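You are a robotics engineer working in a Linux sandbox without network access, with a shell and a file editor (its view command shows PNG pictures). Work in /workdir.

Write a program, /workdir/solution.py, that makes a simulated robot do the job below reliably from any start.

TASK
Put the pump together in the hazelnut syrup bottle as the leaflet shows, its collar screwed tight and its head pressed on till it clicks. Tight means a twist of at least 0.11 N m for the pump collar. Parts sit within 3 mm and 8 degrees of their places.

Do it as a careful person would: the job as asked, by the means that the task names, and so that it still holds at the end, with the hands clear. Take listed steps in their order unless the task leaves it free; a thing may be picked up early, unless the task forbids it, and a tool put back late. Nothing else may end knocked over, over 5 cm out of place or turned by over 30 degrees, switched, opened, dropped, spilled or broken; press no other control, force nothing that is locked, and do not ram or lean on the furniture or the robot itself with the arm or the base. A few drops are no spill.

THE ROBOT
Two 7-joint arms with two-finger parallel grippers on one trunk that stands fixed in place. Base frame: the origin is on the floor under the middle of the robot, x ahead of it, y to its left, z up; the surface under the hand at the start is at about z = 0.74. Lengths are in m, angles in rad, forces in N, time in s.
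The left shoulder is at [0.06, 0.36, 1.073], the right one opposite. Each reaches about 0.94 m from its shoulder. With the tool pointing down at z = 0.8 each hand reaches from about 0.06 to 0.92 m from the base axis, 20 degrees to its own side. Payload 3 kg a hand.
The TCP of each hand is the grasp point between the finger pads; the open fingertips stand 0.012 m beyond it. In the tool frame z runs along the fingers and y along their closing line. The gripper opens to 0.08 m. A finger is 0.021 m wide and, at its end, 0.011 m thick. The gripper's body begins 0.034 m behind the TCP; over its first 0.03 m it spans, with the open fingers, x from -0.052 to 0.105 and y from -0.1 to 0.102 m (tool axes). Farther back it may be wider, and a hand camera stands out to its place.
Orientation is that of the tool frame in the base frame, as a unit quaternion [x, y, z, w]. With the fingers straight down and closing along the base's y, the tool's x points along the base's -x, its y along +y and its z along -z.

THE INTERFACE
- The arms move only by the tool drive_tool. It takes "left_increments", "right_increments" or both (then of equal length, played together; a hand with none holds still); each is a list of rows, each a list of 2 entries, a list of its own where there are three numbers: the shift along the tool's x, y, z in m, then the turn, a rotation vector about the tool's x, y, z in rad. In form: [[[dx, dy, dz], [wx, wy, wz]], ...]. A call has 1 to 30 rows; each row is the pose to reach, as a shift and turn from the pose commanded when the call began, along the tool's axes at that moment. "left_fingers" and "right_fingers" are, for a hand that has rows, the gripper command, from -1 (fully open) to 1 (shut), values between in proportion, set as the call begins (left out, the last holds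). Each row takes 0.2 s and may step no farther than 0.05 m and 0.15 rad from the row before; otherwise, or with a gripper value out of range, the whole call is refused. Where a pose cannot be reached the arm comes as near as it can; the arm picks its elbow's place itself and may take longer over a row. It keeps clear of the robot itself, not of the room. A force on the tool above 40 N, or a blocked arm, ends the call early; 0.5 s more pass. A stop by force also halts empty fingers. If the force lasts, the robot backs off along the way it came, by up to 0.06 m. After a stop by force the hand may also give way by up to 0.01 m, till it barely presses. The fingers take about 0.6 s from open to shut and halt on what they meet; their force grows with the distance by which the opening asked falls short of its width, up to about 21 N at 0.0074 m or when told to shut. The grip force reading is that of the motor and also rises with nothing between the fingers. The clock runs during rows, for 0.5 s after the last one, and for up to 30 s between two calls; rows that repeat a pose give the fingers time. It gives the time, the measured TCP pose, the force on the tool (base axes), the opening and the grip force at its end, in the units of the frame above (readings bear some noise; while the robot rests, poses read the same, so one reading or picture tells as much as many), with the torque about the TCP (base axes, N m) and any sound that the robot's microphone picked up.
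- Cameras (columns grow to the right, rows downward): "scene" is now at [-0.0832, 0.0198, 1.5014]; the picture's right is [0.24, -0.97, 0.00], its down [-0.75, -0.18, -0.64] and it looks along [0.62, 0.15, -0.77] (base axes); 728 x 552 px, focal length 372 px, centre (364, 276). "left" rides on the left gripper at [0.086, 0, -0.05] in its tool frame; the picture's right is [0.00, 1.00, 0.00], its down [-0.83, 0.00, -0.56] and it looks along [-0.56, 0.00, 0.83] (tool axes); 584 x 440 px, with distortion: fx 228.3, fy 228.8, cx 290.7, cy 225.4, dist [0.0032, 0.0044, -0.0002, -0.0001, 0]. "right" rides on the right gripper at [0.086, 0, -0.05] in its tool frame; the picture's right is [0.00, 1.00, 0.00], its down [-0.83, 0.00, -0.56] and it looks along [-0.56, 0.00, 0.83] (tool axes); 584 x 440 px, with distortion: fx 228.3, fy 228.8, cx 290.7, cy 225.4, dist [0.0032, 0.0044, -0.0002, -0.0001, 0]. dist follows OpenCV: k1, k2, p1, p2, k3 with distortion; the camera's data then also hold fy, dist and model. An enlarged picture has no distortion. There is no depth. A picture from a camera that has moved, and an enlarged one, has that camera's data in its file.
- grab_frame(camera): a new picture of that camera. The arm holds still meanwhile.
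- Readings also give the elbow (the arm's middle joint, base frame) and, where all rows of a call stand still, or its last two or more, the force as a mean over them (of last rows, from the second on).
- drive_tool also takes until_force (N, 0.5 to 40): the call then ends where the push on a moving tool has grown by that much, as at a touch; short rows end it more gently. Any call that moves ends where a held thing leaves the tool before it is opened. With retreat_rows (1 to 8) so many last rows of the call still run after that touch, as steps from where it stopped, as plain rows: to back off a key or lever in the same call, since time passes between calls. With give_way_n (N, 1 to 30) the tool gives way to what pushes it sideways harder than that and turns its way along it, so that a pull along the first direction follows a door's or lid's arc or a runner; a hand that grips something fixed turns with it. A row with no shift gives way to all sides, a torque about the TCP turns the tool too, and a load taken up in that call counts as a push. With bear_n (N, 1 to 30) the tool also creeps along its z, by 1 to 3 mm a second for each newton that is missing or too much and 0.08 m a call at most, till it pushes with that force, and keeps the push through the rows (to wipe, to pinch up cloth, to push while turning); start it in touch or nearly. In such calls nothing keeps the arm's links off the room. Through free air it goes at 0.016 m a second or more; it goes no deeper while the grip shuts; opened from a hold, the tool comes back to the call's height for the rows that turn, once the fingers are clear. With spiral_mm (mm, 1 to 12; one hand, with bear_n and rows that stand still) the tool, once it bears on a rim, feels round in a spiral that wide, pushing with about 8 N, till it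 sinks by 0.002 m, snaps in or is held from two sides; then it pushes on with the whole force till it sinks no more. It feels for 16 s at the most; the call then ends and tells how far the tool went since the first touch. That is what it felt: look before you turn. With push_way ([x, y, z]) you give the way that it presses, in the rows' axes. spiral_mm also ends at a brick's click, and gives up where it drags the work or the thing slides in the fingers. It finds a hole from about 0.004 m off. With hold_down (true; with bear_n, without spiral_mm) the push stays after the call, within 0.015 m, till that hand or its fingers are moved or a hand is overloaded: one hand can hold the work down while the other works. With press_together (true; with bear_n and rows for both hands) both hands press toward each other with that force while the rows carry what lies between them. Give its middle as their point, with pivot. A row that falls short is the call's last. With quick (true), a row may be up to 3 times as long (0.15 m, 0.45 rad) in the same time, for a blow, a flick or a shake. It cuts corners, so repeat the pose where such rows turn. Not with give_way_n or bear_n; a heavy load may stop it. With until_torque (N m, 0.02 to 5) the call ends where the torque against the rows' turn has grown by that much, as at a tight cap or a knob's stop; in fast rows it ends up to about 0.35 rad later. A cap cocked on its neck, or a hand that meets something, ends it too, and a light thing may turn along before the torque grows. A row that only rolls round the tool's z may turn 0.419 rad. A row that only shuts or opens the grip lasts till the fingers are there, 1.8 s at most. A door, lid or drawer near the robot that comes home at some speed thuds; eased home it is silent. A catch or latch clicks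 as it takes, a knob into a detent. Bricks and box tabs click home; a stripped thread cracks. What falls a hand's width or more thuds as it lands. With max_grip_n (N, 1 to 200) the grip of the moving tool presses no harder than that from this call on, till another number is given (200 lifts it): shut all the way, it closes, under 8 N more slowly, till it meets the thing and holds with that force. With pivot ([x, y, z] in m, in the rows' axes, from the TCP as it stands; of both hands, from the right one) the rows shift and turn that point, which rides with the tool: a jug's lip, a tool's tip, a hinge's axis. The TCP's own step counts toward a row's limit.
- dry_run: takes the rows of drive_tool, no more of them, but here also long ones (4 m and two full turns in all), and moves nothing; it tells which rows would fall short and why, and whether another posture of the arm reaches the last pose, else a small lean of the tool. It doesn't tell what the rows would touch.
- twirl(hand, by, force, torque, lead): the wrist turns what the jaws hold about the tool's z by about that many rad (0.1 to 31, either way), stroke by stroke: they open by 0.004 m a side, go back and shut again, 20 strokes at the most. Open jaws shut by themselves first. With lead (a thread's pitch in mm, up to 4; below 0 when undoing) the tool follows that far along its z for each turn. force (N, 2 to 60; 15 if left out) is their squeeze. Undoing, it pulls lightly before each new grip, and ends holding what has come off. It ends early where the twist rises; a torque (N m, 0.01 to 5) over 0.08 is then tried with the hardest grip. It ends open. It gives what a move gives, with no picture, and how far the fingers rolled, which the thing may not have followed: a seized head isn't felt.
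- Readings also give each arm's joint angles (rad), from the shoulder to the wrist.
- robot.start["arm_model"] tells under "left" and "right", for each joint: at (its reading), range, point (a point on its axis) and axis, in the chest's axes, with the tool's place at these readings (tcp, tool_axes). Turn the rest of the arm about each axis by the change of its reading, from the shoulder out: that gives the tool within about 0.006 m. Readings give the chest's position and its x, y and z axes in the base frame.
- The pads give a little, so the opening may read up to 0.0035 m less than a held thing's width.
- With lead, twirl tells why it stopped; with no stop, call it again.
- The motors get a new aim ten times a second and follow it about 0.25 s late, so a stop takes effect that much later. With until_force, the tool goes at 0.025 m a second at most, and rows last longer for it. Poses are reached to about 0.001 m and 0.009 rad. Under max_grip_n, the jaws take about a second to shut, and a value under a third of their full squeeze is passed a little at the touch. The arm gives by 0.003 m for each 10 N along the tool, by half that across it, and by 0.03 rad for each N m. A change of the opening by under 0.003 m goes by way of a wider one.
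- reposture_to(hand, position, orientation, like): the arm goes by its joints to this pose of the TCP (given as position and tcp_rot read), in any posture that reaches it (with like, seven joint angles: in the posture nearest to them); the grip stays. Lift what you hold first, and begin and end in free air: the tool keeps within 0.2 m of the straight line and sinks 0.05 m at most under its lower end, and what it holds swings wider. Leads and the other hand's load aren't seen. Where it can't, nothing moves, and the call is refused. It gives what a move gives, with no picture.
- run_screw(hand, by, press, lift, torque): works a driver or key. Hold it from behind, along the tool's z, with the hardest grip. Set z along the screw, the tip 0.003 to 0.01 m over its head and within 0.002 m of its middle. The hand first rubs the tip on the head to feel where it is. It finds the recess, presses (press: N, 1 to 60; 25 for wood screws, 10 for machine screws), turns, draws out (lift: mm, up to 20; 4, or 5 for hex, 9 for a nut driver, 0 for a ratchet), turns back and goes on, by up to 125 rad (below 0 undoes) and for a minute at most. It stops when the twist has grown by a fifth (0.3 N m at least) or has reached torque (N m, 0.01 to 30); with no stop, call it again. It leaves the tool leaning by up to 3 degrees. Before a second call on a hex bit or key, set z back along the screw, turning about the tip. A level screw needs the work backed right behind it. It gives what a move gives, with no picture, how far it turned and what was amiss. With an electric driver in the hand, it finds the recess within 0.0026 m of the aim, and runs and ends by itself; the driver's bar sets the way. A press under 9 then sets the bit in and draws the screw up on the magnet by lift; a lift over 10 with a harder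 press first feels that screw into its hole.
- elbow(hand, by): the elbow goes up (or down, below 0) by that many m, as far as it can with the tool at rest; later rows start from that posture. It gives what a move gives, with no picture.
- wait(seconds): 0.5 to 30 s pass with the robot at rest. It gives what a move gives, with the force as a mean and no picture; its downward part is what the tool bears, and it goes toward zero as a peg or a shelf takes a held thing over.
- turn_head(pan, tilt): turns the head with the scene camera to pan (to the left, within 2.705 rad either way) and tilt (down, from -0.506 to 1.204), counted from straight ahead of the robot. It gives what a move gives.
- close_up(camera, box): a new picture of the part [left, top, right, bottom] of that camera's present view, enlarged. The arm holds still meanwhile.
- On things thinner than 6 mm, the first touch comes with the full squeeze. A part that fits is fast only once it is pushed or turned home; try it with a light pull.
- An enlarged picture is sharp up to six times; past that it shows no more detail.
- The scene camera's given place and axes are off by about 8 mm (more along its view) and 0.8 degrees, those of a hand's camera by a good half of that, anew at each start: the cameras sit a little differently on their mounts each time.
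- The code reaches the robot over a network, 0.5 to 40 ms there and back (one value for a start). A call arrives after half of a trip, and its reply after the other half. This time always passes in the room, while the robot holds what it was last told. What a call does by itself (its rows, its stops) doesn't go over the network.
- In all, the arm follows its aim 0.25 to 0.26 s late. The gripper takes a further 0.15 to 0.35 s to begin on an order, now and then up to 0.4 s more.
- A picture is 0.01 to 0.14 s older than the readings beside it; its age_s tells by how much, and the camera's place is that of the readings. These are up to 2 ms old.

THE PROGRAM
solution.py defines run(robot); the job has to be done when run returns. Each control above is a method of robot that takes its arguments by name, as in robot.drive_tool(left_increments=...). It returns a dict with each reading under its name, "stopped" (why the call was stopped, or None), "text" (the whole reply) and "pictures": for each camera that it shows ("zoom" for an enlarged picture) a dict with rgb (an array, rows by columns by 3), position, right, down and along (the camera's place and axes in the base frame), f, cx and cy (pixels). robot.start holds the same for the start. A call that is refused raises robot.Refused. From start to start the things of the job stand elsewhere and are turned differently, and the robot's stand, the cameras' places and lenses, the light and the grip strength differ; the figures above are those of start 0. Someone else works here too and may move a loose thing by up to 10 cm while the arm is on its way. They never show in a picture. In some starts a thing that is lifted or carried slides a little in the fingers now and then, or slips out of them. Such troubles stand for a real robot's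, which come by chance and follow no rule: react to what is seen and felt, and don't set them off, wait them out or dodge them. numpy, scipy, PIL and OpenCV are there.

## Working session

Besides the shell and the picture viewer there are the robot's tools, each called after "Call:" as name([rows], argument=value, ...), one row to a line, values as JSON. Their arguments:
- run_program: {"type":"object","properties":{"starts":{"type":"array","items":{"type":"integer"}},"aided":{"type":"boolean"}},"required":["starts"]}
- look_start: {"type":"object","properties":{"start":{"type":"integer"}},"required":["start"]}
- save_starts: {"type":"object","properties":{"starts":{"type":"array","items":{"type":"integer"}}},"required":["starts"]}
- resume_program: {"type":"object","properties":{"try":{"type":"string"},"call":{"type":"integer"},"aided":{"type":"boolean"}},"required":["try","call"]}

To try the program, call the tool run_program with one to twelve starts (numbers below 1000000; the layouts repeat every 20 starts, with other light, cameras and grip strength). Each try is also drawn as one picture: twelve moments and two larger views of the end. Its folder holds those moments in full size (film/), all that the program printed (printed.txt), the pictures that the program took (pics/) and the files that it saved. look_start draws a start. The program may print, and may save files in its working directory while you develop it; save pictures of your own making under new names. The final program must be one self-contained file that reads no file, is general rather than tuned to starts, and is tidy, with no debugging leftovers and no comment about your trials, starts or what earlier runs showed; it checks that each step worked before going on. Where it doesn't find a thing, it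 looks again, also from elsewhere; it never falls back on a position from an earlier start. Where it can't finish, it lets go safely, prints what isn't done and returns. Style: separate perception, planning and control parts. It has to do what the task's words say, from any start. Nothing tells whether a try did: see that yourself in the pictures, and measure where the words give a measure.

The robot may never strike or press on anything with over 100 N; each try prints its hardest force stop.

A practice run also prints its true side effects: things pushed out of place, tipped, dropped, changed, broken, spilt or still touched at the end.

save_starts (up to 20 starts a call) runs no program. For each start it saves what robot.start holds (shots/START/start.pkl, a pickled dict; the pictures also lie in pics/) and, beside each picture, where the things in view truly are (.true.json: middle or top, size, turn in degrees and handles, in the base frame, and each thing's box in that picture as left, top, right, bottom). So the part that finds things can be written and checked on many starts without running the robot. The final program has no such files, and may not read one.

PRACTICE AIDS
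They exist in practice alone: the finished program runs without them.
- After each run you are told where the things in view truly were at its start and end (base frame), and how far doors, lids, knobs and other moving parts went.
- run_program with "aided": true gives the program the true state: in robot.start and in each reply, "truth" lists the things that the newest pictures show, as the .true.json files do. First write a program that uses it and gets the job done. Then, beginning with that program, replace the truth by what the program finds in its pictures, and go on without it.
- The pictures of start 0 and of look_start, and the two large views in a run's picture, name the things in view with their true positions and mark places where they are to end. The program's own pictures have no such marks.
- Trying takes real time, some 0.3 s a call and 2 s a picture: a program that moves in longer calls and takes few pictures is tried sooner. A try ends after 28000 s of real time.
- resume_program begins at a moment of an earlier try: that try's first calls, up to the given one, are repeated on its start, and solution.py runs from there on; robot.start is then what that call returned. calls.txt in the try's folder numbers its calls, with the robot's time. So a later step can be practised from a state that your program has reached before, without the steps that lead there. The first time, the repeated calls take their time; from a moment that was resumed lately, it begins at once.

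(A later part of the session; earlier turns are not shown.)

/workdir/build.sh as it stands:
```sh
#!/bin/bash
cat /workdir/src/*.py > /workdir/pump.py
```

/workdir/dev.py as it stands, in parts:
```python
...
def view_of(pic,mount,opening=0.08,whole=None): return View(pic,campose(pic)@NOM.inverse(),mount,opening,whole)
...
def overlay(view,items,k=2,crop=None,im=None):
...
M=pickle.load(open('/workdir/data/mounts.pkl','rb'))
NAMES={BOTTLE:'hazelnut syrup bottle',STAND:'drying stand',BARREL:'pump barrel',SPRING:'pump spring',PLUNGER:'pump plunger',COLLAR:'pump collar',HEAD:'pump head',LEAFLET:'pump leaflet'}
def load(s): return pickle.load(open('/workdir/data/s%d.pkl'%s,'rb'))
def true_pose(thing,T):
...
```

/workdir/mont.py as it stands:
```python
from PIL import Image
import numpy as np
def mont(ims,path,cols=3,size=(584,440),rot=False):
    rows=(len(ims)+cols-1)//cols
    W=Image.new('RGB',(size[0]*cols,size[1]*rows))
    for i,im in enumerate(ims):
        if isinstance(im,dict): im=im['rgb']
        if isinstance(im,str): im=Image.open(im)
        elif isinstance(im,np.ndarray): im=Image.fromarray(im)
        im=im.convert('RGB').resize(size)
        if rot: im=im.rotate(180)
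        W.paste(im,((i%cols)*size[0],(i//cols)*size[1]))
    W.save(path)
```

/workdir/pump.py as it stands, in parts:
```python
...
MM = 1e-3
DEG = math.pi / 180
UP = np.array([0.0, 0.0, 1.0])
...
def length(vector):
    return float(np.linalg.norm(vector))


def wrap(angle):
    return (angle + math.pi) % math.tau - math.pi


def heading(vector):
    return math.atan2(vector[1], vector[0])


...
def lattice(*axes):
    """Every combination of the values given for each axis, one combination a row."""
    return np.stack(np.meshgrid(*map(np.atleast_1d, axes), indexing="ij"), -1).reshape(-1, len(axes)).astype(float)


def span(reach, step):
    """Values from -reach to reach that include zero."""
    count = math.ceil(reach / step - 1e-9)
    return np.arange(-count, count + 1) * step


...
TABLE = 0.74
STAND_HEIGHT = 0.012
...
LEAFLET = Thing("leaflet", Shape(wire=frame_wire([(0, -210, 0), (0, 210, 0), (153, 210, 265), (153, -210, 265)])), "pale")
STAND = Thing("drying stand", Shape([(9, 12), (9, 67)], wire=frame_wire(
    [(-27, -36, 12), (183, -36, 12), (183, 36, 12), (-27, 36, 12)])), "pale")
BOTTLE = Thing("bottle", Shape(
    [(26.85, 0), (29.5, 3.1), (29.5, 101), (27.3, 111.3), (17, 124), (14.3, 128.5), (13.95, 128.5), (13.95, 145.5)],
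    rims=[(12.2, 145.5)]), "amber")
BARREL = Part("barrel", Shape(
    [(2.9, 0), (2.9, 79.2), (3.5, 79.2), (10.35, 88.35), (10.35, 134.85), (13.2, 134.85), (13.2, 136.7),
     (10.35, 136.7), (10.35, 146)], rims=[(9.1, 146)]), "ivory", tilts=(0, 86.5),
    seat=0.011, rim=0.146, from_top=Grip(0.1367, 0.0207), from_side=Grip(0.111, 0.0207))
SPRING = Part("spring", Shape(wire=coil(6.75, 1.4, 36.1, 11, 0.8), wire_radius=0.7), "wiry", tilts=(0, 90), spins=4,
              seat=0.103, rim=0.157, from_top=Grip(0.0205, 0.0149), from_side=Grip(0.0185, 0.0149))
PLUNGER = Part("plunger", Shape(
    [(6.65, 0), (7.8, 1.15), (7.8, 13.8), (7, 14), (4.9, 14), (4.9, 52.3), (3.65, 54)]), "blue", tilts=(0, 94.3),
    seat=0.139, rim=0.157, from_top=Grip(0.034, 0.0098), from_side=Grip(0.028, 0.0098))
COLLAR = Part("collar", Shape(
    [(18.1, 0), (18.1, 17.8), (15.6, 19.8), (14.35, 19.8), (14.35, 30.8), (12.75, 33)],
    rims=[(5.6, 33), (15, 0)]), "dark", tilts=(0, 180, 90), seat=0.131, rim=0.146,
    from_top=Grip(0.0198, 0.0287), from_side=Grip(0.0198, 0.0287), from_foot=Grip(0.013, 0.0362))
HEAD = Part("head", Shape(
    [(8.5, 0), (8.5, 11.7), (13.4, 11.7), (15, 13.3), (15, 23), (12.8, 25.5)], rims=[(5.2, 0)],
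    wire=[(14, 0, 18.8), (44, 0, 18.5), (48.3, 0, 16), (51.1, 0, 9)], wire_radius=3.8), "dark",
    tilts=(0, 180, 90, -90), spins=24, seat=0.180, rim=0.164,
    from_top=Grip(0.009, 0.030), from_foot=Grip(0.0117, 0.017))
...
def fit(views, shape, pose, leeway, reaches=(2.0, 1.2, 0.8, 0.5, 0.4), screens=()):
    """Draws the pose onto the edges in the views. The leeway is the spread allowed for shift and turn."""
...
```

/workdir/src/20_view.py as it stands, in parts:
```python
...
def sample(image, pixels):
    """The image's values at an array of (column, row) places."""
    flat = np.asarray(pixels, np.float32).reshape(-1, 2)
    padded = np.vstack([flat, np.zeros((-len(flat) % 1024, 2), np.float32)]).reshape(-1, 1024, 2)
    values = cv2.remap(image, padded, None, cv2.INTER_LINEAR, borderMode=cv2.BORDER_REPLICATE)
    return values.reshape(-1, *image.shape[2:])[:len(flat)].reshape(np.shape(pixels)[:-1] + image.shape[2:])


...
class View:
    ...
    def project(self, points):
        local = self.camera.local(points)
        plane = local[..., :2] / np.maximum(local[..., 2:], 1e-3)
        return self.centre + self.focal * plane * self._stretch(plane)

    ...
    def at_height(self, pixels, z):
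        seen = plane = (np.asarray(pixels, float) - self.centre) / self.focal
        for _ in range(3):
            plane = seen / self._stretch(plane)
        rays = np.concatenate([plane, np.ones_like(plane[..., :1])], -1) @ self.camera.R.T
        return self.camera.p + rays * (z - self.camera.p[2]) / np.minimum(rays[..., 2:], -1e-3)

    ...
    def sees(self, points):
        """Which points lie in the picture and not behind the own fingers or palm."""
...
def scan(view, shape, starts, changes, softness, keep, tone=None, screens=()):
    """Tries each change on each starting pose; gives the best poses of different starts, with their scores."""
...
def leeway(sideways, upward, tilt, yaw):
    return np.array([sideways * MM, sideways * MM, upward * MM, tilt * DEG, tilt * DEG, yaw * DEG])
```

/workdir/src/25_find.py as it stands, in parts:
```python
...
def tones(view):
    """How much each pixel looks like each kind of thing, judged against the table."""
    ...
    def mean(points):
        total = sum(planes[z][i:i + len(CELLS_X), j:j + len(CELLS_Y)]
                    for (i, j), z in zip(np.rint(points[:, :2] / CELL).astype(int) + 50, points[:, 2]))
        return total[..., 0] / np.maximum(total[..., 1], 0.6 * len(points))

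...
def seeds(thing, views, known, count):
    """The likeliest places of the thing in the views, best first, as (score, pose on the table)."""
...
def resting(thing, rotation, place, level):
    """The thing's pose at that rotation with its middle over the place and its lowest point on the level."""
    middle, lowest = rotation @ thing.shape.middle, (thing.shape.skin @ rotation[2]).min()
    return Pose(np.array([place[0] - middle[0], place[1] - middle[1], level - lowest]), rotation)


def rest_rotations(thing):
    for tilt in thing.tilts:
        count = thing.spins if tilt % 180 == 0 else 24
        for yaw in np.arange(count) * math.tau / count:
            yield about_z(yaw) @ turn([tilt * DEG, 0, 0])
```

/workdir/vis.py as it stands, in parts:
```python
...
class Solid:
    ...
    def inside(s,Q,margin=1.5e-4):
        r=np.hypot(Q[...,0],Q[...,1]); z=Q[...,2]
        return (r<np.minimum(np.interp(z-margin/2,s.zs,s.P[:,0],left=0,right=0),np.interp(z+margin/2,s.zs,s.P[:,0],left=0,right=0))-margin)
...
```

```bash
cd /workdir; cat >> src/25_find.py <<'E'

def stand_gap(stand, point):
    """How far the point lies outside the stand's plate; below zero inside."""
    low, high = STAND.shape.wire[:, :2].min(0), STAND.shape.wire[:, :2].max(0)
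    local = stand.local(point)[:2]
    return float(np.maximum(low - local, local - high).max())


def on_ray(view, thing, rotation, point, level):
    """The thing resting on the level, its middle on the line of sight to the point."""
    height = resting(thing, rotation, point, level)(thing.shape.middle)[2]
    return resting(thing, rotation, view.at_height(view.project(point), height), level)


def supported(view, thing, pose, known):
    """The poses that look like this one in the view and rest on the table or on the stand's plate."""
    for level, side in ((TABLE, 1), (TABLE + STAND_HEIGHT, -1)):
        candidate = on_ray(view, thing, pose.R, pose(thing.shape.middle), level)
        gap = stand_gap(known[STAND], candidate(thing.shape.middle)) if STAND in known else 1.0
        if side * gap > -0.003:
            yield candidate


def screens_of(known, thing):
    return [(other.shape, pose) for other, pose in known.items() if other is not thing and other is not LEAFLET]


def identify(view, thing, point, known, rotations=None, reach=0.015):
    """The best match of the thing at rest near the line of sight to the point, or None."""
    shape, tone, screens = thing.shape, view.tones[thing.tone], screens_of(known, thing)
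    starts = [on_ray(view, thing, rotation, point, TABLE) for rotation in rotations or rest_rotations(thing)]
    shifts = lattice(span(reach, 1.5 * MM), span(reach, 1.5 * MM), 0, 0, 0, 0)
    nudges = lattice(span(1.5 * MM, 0.5 * MM), span(1.5 * MM, 0.5 * MM), 0, 0, 0, span(8 * DEG, 2 * DEG))
    matches = []
    for _, rough in scan(view, shape, starts, shifts, 1.0 * MM, 4, tone, screens):
        for start in supported(view, thing, rough, known):
            for _, pose in scan(view, shape, [start], nudges, 0.4 * MM, 1, tone, screens):
                matches.append(fit([view], shape, pose, leeway(2, 0.2, 0.5, 5), (1.2, 0.8, 0.5, 0.4), screens))
    return max(matches, key=lambda match: credit(view, thing, match), default=None)


def credit(view, thing, match):
    """How well the match explains the picture, by its outline and its tone."""
    core = match.pose(thing.shape.core)
    tone = sample(view.tones[thing.tone], view.project(core))[view.sees(core)]
    return match.support * math.sqrt(tone.mean() if len(tone) else 0) * min(1.0, match.visible / 0.6)

E
./build.sh; cat > t15.py <<'E'
from dev import *
ims=[]
th={'s':SPRING,'p':PLUNGER,'c':COLLAR,'h':HEAD,'b':BOTTLE}[sys.argv[1]]
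for s in range(20,40):
    d=load(s); T=d['truth']
    V={side:view_of(d['wide'][side]['pictures'][side],M[s][side]) for side in('left','right')}
    known={LEAFLET:seeds(LEAFLET,list(V.values()),{},1)[0][1]}
    for o in (STAND,BOTTLE,BARREL,PLUNGER,COLLAR,HEAD):
        if o is th: break
        p=true_pose(o,T)
        if not np.isnan(p.R).any(): known[o]=p
    tp=true_pose(th,T); c=np.array(T[NAMES[th]]['centre']) if np.isnan(tp.R).any() else tp(th.shape.middle); out=[]
    for side,v in V.items():
        Z={n:view_of(z,M[s][side],whole=v) for n,z in d['zoom'][side].items()}
        z=Z[NAMES[th]]; t0=time.time()
        sd=seeds(th,[z],known,3); sd=[x for x in sd if length((x[1].p-c)[:2])<0.035][:1]
        m=identify(z,th,sd[0][1].p+(0.014*UP if th is not BOTTLE else th.shape.middle),known) if sd else None; dt=time.time()-t0
        if m:
            out.append('cr %.2f su %.2f vi %.2f e %s tilt %3.0f yaw %4.0f %.1fs'%(credit(z,th,m),m.support,m.visible,' '.join('%5.1f'%x for x in (m.pose(th.shape.middle)-c)*1000),m.pose.tilt/DEG,wrap(heading(m.pose.R[:,0])-heading(tp.R[:,0]))/DEG,dt))
            ims.append(overlay(z,[(th.shape,m.pose,screens_of(known,th))],2,1.5))
        else: out.append('none'); ims.append(z.rgb)
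        neg=[(sc,p,zz) for n,zz in Z.items() if n!=NAMES[th] for sc,p in seeds(th,[zz],known,2) if length((p.p-c)[:2])>0.05]
        neg.sort(key=lambda x:-x[0]); cr=[0]
        for sc,p,zz in neg[:1]:
            m=identify(zz,th,p.p+0.014*UP,known)
            if m: cr.append(credit(zz,th,m))
        out[-1]+=' NEG %.2f'%max(cr)
    print(s,' | '.join(out),flush=True)
mont(ims,'pics/%s.png'%sys.argv[1],cols=8,size=(240,240),rot=True)
E
(python t15.py s > o_s.txt; python t15.py p > o_p.txt) & (python t15.py h > o_h.txt; python t15.py c > o_c.txt) ; wait; cat o_s.txt o_h.txt
```

```text
20 cr 0.51 su 0.60 vi 1.00 e  -0.9   1.3  -0.0 tilt   0 yaw  107 3.1s NEG 0.06 | cr 0.45 su 0.55 vi 1.00 e  -0.8  -0.4  -0.0 tilt   0 yaw   18 3.0s NEG 0.14
21 cr 0.48 su 0.58 vi 1.00 e  -0.2   0.8   0.0 tilt   0 yaw  160 3.2s NEG 0.18 | cr 0.47 su 0.55 vi 1.00 e  -1.7  -1.4  -0.0 tilt   0 yaw  -18 5.8s NEG 0.17
22 cr 0.51 su 0.59 vi 1.00 e   0.9   1.1  -0.0 tilt   0 yaw   21 3.2s NEG 0.10 | cr 0.50 su 0.57 vi 1.00 e  -0.7  -0.2  -0.0 tilt   0 yaw -161 3.2s NEG 0.16
23 cr 0.52 su 0.61 vi 1.00 e  -1.2  -1.7   0.0 tilt   0 yaw   75 3.8s NEG 0.11 | cr 0.48 su 0.57 vi 1.00 e  -0.3   0.4   0.0 tilt   1 yaw  -21 4.0s NEG 0.09
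24 cr 0.54 su 0.61 vi 1.00 e   0.8  -0.7   0.0 tilt   0 yaw  -80 4.0s NEG 0.08 | cr 0.46 su 0.53 vi 1.00 e  -0.3  -0.7   0.0 tilt   0 yaw    4 3.2s NEG 0.04
25 cr 0.54 su 0.63 vi 1.00 e   1.3   0.8  -0.0 tilt   0 yaw  -63 3.4s NEG 0.12 | cr 0.52 su 0.59 vi 1.00 e  -0.7  -0.5  -0.0 tilt   0 yaw  113 4.2s NEG 0.11
26 cr 0.36 su 0.46 vi 1.00 e   1.2  -1.7  -0.0 tilt   0 yaw  -84 3.0s NEG 0.06 | cr 0.47 su 0.53 vi 1.00 e  -0.4   0.8  -0.0 tilt   0 yaw  104 3.0s NEG 0.09
27 cr 0.49 su 0.59 vi 1.00 e  -0.5   0.2  -0.0 tilt   1 yaw  -76 3.4s NEG 0.03 | cr 0.50 su 0.58 vi 1.00 e  -1.0   0.3   0.0 tilt   0 yaw   16 3.1s NEG 0.05
28 cr 0.54 su 0.62 vi 1.00 e  -0.6   0.4  -0.0 tilt   0 yaw  178 5.3s NEG 0.06 | cr 0.51 su 0.59 vi 1.00 e   0.5   1.2  -0.0 tilt   0 yaw   89 4.4s NEG 0.08
29 cr 0.40 su 0.47 vi 1.00 e   3.0   2.2   0.4 tilt  90 yaw  nan 3.6s NEG 0.06 | cr 0.41 su 0.48 vi 1.00 e   3.3   0.4   0.4 tilt  90 yaw  nan 4.6s NEG 0.15
30 cr 0.54 su 0.63 vi 1.00 e  -1.8  -0.0   0.0 tilt   1 yaw   99 2.5s NEG 0.07 | cr 0.56 su 0.65 vi 1.00 e  -0.5  -0.3   0.0 tilt   0 yaw  -81 2.2s NEG 0.06
31 cr 0.50 su 0.60 vi 1.00 e  -6.8   9.7  12.0 tilt   1 yaw  -50 2.9s NEG 0.08 | cr 0.53 su 0.63 vi 1.00 e   0.4   0.9  -0.0 tilt   0 yaw  -50 2.9s NEG 0.16
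32 cr 0.44 su 0.54 vi 1.00 e  -0.4   1.2  -0.0 tilt   0 yaw  -78 4.4s NEG 0.09 | cr 0.48 su 0.55 vi 1.00 e  -0.5   1.2   0.0 tilt   0 yaw   12 5.6s NEG 0.06
33 cr 0.44 su 0.53 vi 1.00 e   1.1  -0.5  -0.0 tilt   0 yaw -122 4.2s NEG 0.06 | cr 0.44 su 0.55 vi 1.00 e  -0.2   0.3   0.0 tilt   0 yaw  -30 5.7s NEG 0.06
34 cr 0.48 su 0.55 vi 1.00 e   0.5  -1.3   0.0 tilt   0 yaw  -80 3.2s NEG 0.03 | cr 0.51 su 0.62 vi 1.00 e   2.0   0.1   0.0 tilt   0 yaw  -84 2.8s NEG 0.05
35 cr 0.51 su 0.59 vi 1.00 e  -1.7  -1.0   0.0 tilt   0 yaw  -46 6.3s NEG 0.04 | cr 0.52 su 0.61 vi 1.00 e  -0.8  -0.2  -0.0 tilt   0 yaw   40 3.7s NEG 0.06
36 cr 0.50 su 0.59 vi 1.00 e   0.2   1.3   0.0 tilt   0 yaw   96 3.3s NEG 0.10 | cr 0.47 su 0.54 vi 1.00 e   0.3   1.2  -0.0 tilt   0 yaw  -80 3.2s NEG 0.21
37 cr 0.06 su 0.63 vi 0.13 e  -8.0  -5.3   0.0 tilt   0 yaw   38 4.0s NEG 0.11 | cr 0.39 su 0.48 vi 1.00 e  16.2  11.0 -10.6 tilt  90 yaw  171 3.5s NEG 0.06
38 cr 0.49 su 0.57 vi 1.00 e   1.1  -1.8  -0.0 tilt   0 yaw    0 2.6s NEG 0.07 | cr 0.49 su 0.60 vi 1.00 e  -0.5  -0.0  -0.0 tilt   0 yaw  -10 5.6s NEG 0.06
39 cr 0.45 su 0.53 vi 1.00 e  -1.5  -1.1   0.0 tilt   0 yaw   41 3.1s NEG 0.01 | cr 0.46 su 0.53 vi 1.00 e   0.1  -2.0  -0.0 tilt   0 yaw  129 3.8s NEG 0.02
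20 cr 0.84 su 0.84 vi 1.00 e  -1.0   0.5  -0.1 tilt   0 yaw    1 4.9s NEG 0.28 | cr 0.70 su 0.71 vi 1.00 e  -1.9  -2.6  -0.1 tilt   0 yaw    2 5.2s NEG 0.46
21 cr 0.51 su 0.55 vi 1.00 e  -1.4   1.2   0.5 tilt 180 yaw    1 3.3s NEG 0.12 | cr 0.56 su 0.61 vi 1.00 e  -0.7   0.1   0.4 tilt 179 yaw    5 3.0s NEG 0.17
22 cr 0.78 su 0.78 vi 1.00 e   0.2   0.5  -0.1 tilt   0 yaw    1 4.4s NEG 0.17 | cr 0.88 su 0.89 vi 1.00 e  -0.1  -1.2  -0.1 tilt   0 yaw    1 4.8s NEG 0.00
23 cr 0.74 su 0.75 vi 1.00 e  -1.3  -0.6  -0.1 tilt   0 yaw   -1 3.9s NEG 0.12 | cr 0.63 su 0.63 vi 1.00 e  -1.1  -0.8  -0.1 tilt   0 yaw   -0 3.8s NEG 0.07
24 cr 0.81 su 0.81 vi 1.00 e   0.6  -0.4  -0.1 tilt   0 yaw   -1 3.9s NEG 0.27 | cr 0.66 su 0.66 vi 1.00 e   0.9  -0.6  -0.1 tilt   0 yaw    0 4.4s NEG 0.23
25 cr 0.76 su 0.77 vi 1.00 e  -0.6   1.0  -0.1 tilt   0 yaw    1 3.0s NEG 0.12 | cr 0.79 su 0.80 vi 1.00 e  -0.3  -0.5  -0.1 tilt   0 yaw   -0 4.4s NEG 0.16
26 cr 0.37 su 0.47 vi 1.00 e  -3.3   2.7  -0.0 tilt   0 yaw   -1 4.4s NEG 0.13 | cr 0.64 su 0.76 vi 1.00 e  -0.8   0.5  -0.1 tilt   0 yaw   -0 4.2s NEG 0.20
27 cr 0.69 su 0.70 vi 1.00 e  -0.2  -0.3  -0.1 tilt   0 yaw    1 5.5s NEG 0.22 | cr 0.72 su 0.75 vi 1.00 e  10.8   4.0 -12.0 tilt   0 yaw   -1 2.2s NEG 0.15
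28 cr 0.74 su 0.81 vi 1.00 e  -0.1   0.2  -0.1 tilt   0 yaw   -0 2.8s NEG 0.11 | cr 0.68 su 0.69 vi 1.00 e  -0.0   0.7  -0.1 tilt   0 yaw   -0 2.0s NEG 0.14
29 cr 0.58 su 0.59 vi 1.00 e  -3.7   2.4   0.5 tilt 180 yaw    2 3.0s NEG 0.12 | none NEG 0.13
30 cr 0.70 su 0.72 vi 1.00 e  -1.1  -0.1  -0.1 tilt   0 yaw   -1 2.7s NEG 0.23 | cr 0.74 su 0.74 vi 1.00 e   0.1  -0.2  -0.1 tilt   1 yaw    0 4.4s NEG 0.32
31 cr 0.77 su 0.77 vi 1.00 e   0.2  -1.1  -0.1 tilt   0 yaw    1 4.5s NEG 0.11 | cr 0.71 su 0.74 vi 1.00 e  -0.4  -0.0  -0.1 tilt   0 yaw    0 4.3s NEG 0.00
32 cr 0.76 su 0.79 vi 1.00 e  -1.2   0.8  -0.1 tilt   0 yaw   -1 3.8s NEG 0.12 | cr 0.84 su 0.85 vi 1.00 e  -1.4  -0.8  -0.1 tilt   1 yaw   -2 2.8s NEG 0.11
33 cr 0.72 su 0.72 vi 1.00 e   1.2   0.5  -0.1 tilt   0 yaw   -1 2.3s NEG 0.28 | cr 0.70 su 0.71 vi 1.00 e   0.7   0.0  -0.1 tilt   0 yaw   -0 3.8s NEG 0.15
34 cr 0.74 su 0.77 vi 1.00 e  -1.1   0.7  -0.1 tilt   0 yaw    1 4.1s NEG 0.14 | cr 0.73 su 0.75 vi 1.00 e  -0.9  -0.2  -0.1 tilt   0 yaw    0 2.7s NEG 0.16
35 cr 0.58 su 0.65 vi 1.00 e  -2.2  -0.8  -0.1 tilt   0 yaw    0 3.5s NEG 0.09 | cr 0.75 su 0.77 vi 1.00 e  -1.1  -0.7  -0.1 tilt   0 yaw   -0 4.1s NEG 0.10
36 cr 0.75 su 0.75 vi 1.00 e   0.7   1.0  -0.1 tilt   0 yaw   -0 3.0s NEG 0.13 | cr 0.61 su 0.61 vi 1.00 e  -0.0  -0.0  -0.1 tilt   0 yaw    0 4.5s NEG 0.11
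37 cr 0.67 su 0.74 vi 1.00 e  -1.0  -0.9  -0.1 tilt   0 yaw   -0 4.0s NEG 0.10 | cr 0.80 su 0.81 vi 1.00 e  -0.6  -0.2  -0.1 tilt   0 yaw   -1 4.1s NEG 0.09
38 cr 0.63 su 0.76 vi 1.00 e   0.2  -1.0  -0.1 tilt   0 yaw   -0 3.9s NEG 0.13 | cr 0.73 su 0.75 vi 1.00 e  -1.4   0.0  -0.1 tilt   0 yaw    1 3.7s NEG 0.17
39 cr 0.25 su 0.30 vi 0.96 e   9.6  -1.5   2.2 tilt  90 yaw    1 4.2s NEG 0.19 | cr 0.67 su 0.67 vi 1.00 e   0.3  -1.8  -0.1 tilt   1 yaw   -1 2.6s NEG 0.16
```

```bash
cd /workdir; cut -c1-170 o_p.txt; cut -c1-170 o_c.txt | awk 'NR%2==1'
```

```text
20 cr 0.92 su 0.92 vi 1.00 e  -0.0   0.4   0.0 tilt   0 yaw -132 1.0s NEG 0.00 | none NEG 0.06
21 cr 0.99 su 1.00 vi 1.00 e  -1.9   1.3  -0.1 tilt  94 yaw  nan 1.1s NEG 0.00 | cr 0.35 su 0.36 vi 1.00 e   4.1   1.8  -0.2 tilt  94 yaw  nan 1.0s NEG 0.00
22 cr 0.98 su 0.98 vi 1.00 e  -0.3   1.3   0.0 tilt   0 yaw  113 1.0s NEG 0.00 | cr 0.85 su 0.90 vi 0.74 e  -1.1  -0.9   0.0 tilt   0 yaw  107 1.0s NEG 0.49
23 cr 0.94 su 0.94 vi 1.00 e  -1.0  -2.5   0.0 tilt   0 yaw  -36 1.0s NEG 0.00 | cr 0.93 su 0.93 vi 1.00 e  -0.7  -0.7   0.0 tilt   0 yaw  -36 1.2s NEG 0.00
24 cr 0.98 su 0.98 vi 1.00 e   0.1  -0.8   0.0 tilt   0 yaw  -54 1.2s NEG 0.00 | cr 0.97 su 0.97 vi 1.00 e   0.3   0.2   0.0 tilt   0 yaw  -54 1.1s NEG 0.00
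25 cr 0.93 su 0.93 vi 1.00 e  -0.0  -0.1   0.0 tilt   0 yaw   86 0.9s NEG 0.00 | cr 0.93 su 0.93 vi 1.00 e   0.2  -0.0   0.0 tilt   0 yaw   90 1.2s NEG 0.00
26 cr 0.96 su 0.96 vi 0.92 e   1.3  -2.4  -0.0 tilt   0 yaw  121 1.0s NEG 0.00 | cr 0.93 su 0.93 vi 1.00 e   0.3  -0.0   0.0 tilt   0 yaw  121 1.2s NEG 0.00
27 cr 0.96 su 0.96 vi 1.00 e   0.1  -0.2   0.0 tilt   0 yaw   91 1.2s NEG 0.00 | cr 0.97 su 0.97 vi 1.00 e  -0.5   0.6   0.0 tilt   0 yaw   89 1.0s NEG 0.00
28 cr 0.97 su 0.97 vi 1.00 e  -0.5  -0.2   0.0 tilt   0 yaw   79 1.2s NEG 0.00 | cr 0.99 su 0.99 vi 1.00 e  -0.2   0.7   0.0 tilt   0 yaw   79 1.3s NEG 0.00
29 cr 0.56 su 0.56 vi 1.00 e  -6.4   1.0  -0.0 tilt   0 yaw -142 0.6s NEG 0.00 | cr 0.47 su 0.52 vi 0.81 e  11.5  10.6 -20.2 tilt  94 yaw   -3 1.1s NEG 0.00
30 cr 0.78 su 0.79 vi 1.00 e  -1.9   0.2  -0.0 tilt   1 yaw   15 1.4s NEG 0.03 | cr 0.85 su 0.85 vi 1.00 e  -0.2  -0.0   0.1 tilt   0 yaw   27 0.7s NEG 0.06
31 cr 0.57 su 0.57 vi 1.00 e  -2.7   2.8  -0.0 tilt   0 yaw   97 1.0s NEG 0.00 | cr 0.91 su 0.91 vi 1.00 e   0.1   0.5  -0.0 tilt   0 yaw  105 0.9s NEG 0.00
32 cr 0.94 su 0.94 vi 1.00 e  -0.7   1.1  -0.0 tilt   0 yaw   32 0.7s NEG 0.00 | cr 0.89 su 0.89 vi 1.00 e  -0.9  -0.3  -0.0 tilt   0 yaw   34 1.0s NEG 0.00
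33 cr 0.85 su 0.85 vi 1.00 e   0.7   0.1   0.0 tilt   0 yaw  136 0.8s NEG 0.00 | cr 0.96 su 0.96 vi 1.00 e   0.3   0.3   0.0 tilt   0 yaw  140 0.7s NEG 0.00
34 cr 0.84 su 0.84 vi 1.00 e  -0.4  -0.9  -0.0 tilt   0 yaw   83 0.8s NEG 0.00 | cr 0.91 su 0.91 vi 1.00 e  -0.1  -0.4   0.0 tilt   0 yaw   85 0.7s NEG 0.00
35 cr 0.68 su 0.68 vi 1.00 e  14.7  -7.2 -20.2 tilt  94 yaw -175 1.0s NEG 0.00 | cr 0.75 su 0.75 vi 1.00 e  15.9   5.1 -20.2 tilt  94 yaw -133 1.2s NEG 0.68
36 cr 0.89 su 0.89 vi 1.00 e   0.5   0.5   0.0 tilt   0 yaw -145 0.8s NEG 0.00 | cr 0.93 su 0.93 vi 1.00 e  -0.1   0.3   0.0 tilt   0 yaw -145 1.1s NEG 0.00
37 cr 0.65 su 0.65 vi 1.00 e  -1.2  -0.7  -0.0 tilt   0 yaw -179 1.0s NEG 0.00 | cr 0.88 su 0.88 vi 1.00 e  -1.1  -0.4   0.1 tilt   0 yaw  177 1.0s NEG 0.00
38 cr 0.92 su 0.92 vi 1.00 e   0.5  -1.5   0.1 tilt   0 yaw -153 0.9s NEG 0.00 | cr 0.99 su 0.99 vi 1.00 e  -1.1   0.3   0.0 tilt   0 yaw -151 1.1s NEG 0.00
39 cr 0.80 su 0.80 vi 1.00 e  -0.4  -0.4   0.0 tilt   0 yaw  -24 0.9s NEG 0.00 | cr 0.74 su 0.74 vi 1.00 e   9.8  11.5 -12.0 tilt   1 yaw  -28 1.0s NEG 0.59
20 cr 0.71 su 0.72 vi 1.00 e  -0.8   0.8   0.2 tilt   1 yaw  -42 2.4s NEG 0.18 | cr 0.70 su 0.70 vi 1.00 e  -1.4  -0.3   0.2 tilt   0 yaw  -38 2.5s NEG 0.25
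22 cr 0.81 su 0.83 vi 1.00 e   0.7  -0.1   0.2 tilt   0 yaw -177 1.3s NEG 0.39 | cr 0.85 su 0.87 vi 1.00 e  -0.4  -0.5   0.1 tilt   0 yaw -177 1.2s NEG 0.26
24 cr 0.53 su 0.56 vi 1.00 e   0.4  -1.8   0.2 tilt   1 yaw   75 1.5s NEG 0.38 | cr 0.49 su 0.68 vi 1.00 e   0.3  -0.6   0.1 tilt   0 yaw   81 1.2s NEG 0.34
26 cr 0.68 su 0.69 vi 1.00 e  -0.4  -1.0   0.1 tilt   1 yaw  136 1.5s NEG 0.16 | cr 0.33 su 0.34 vi 1.00 e   0.4   2.4  -0.0 tilt   1 yaw  142 1.6s NEG 0.24
28 cr 0.54 su 0.63 vi 1.00 e  -1.3   0.5   0.1 tilt   1 yaw  -91 1.3s NEG 0.37 | cr 0.72 su 0.73 vi 1.00 e  -0.9   1.1   0.1 tilt   0 yaw  -95 1.3s NEG 0.25
30 cr 0.65 su 0.66 vi 1.00 e  -1.6  -0.6   0.2 tilt   0 yaw  -36 1.0s NEG 0.35 | cr 0.78 su 0.78 vi 1.00 e  -0.6  -0.7   0.1 tilt   1 yaw  -30 1.4s NEG 0.27
32 cr 0.71 su 0.72 vi 1.00 e  -1.2   0.6   0.2 tilt   1 yaw  139 1.3s NEG 0.27 | cr 0.55 su 0.66 vi 1.00 e  -1.3   0.3   0.1 tilt   1 yaw  139 1.2s NEG 0.30
34 cr 0.87 su 0.89 vi 1.00 e   0.4  -0.4   0.1 tilt   0 yaw   96 1.1s NEG 0.40 | cr 0.90 su 0.93 vi 1.00 e   0.0  -0.9   0.0 tilt   0 yaw  102 0.8s NEG 0.41
36 cr 0.69 su 0.70 vi 1.00 e   0.3   0.2   0.2 tilt   1 yaw   53 0.8s NEG 0.26 | cr 0.74 su 0.75 vi 1.00 e   0.1  -0.2   0.1 tilt   0 yaw   57 0.8s NEG 0.39
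38 cr 0.36 su 0.37 vi 1.00 e  -4.7  14.6   1.6 tilt  90 yaw   19 0.8s NEG 0.30 | cr 0.57 su 0.70 vi 1.00 e  -1.7   0.3   0.1 tilt   1 yaw  179 0.8s NEG 0.29
```

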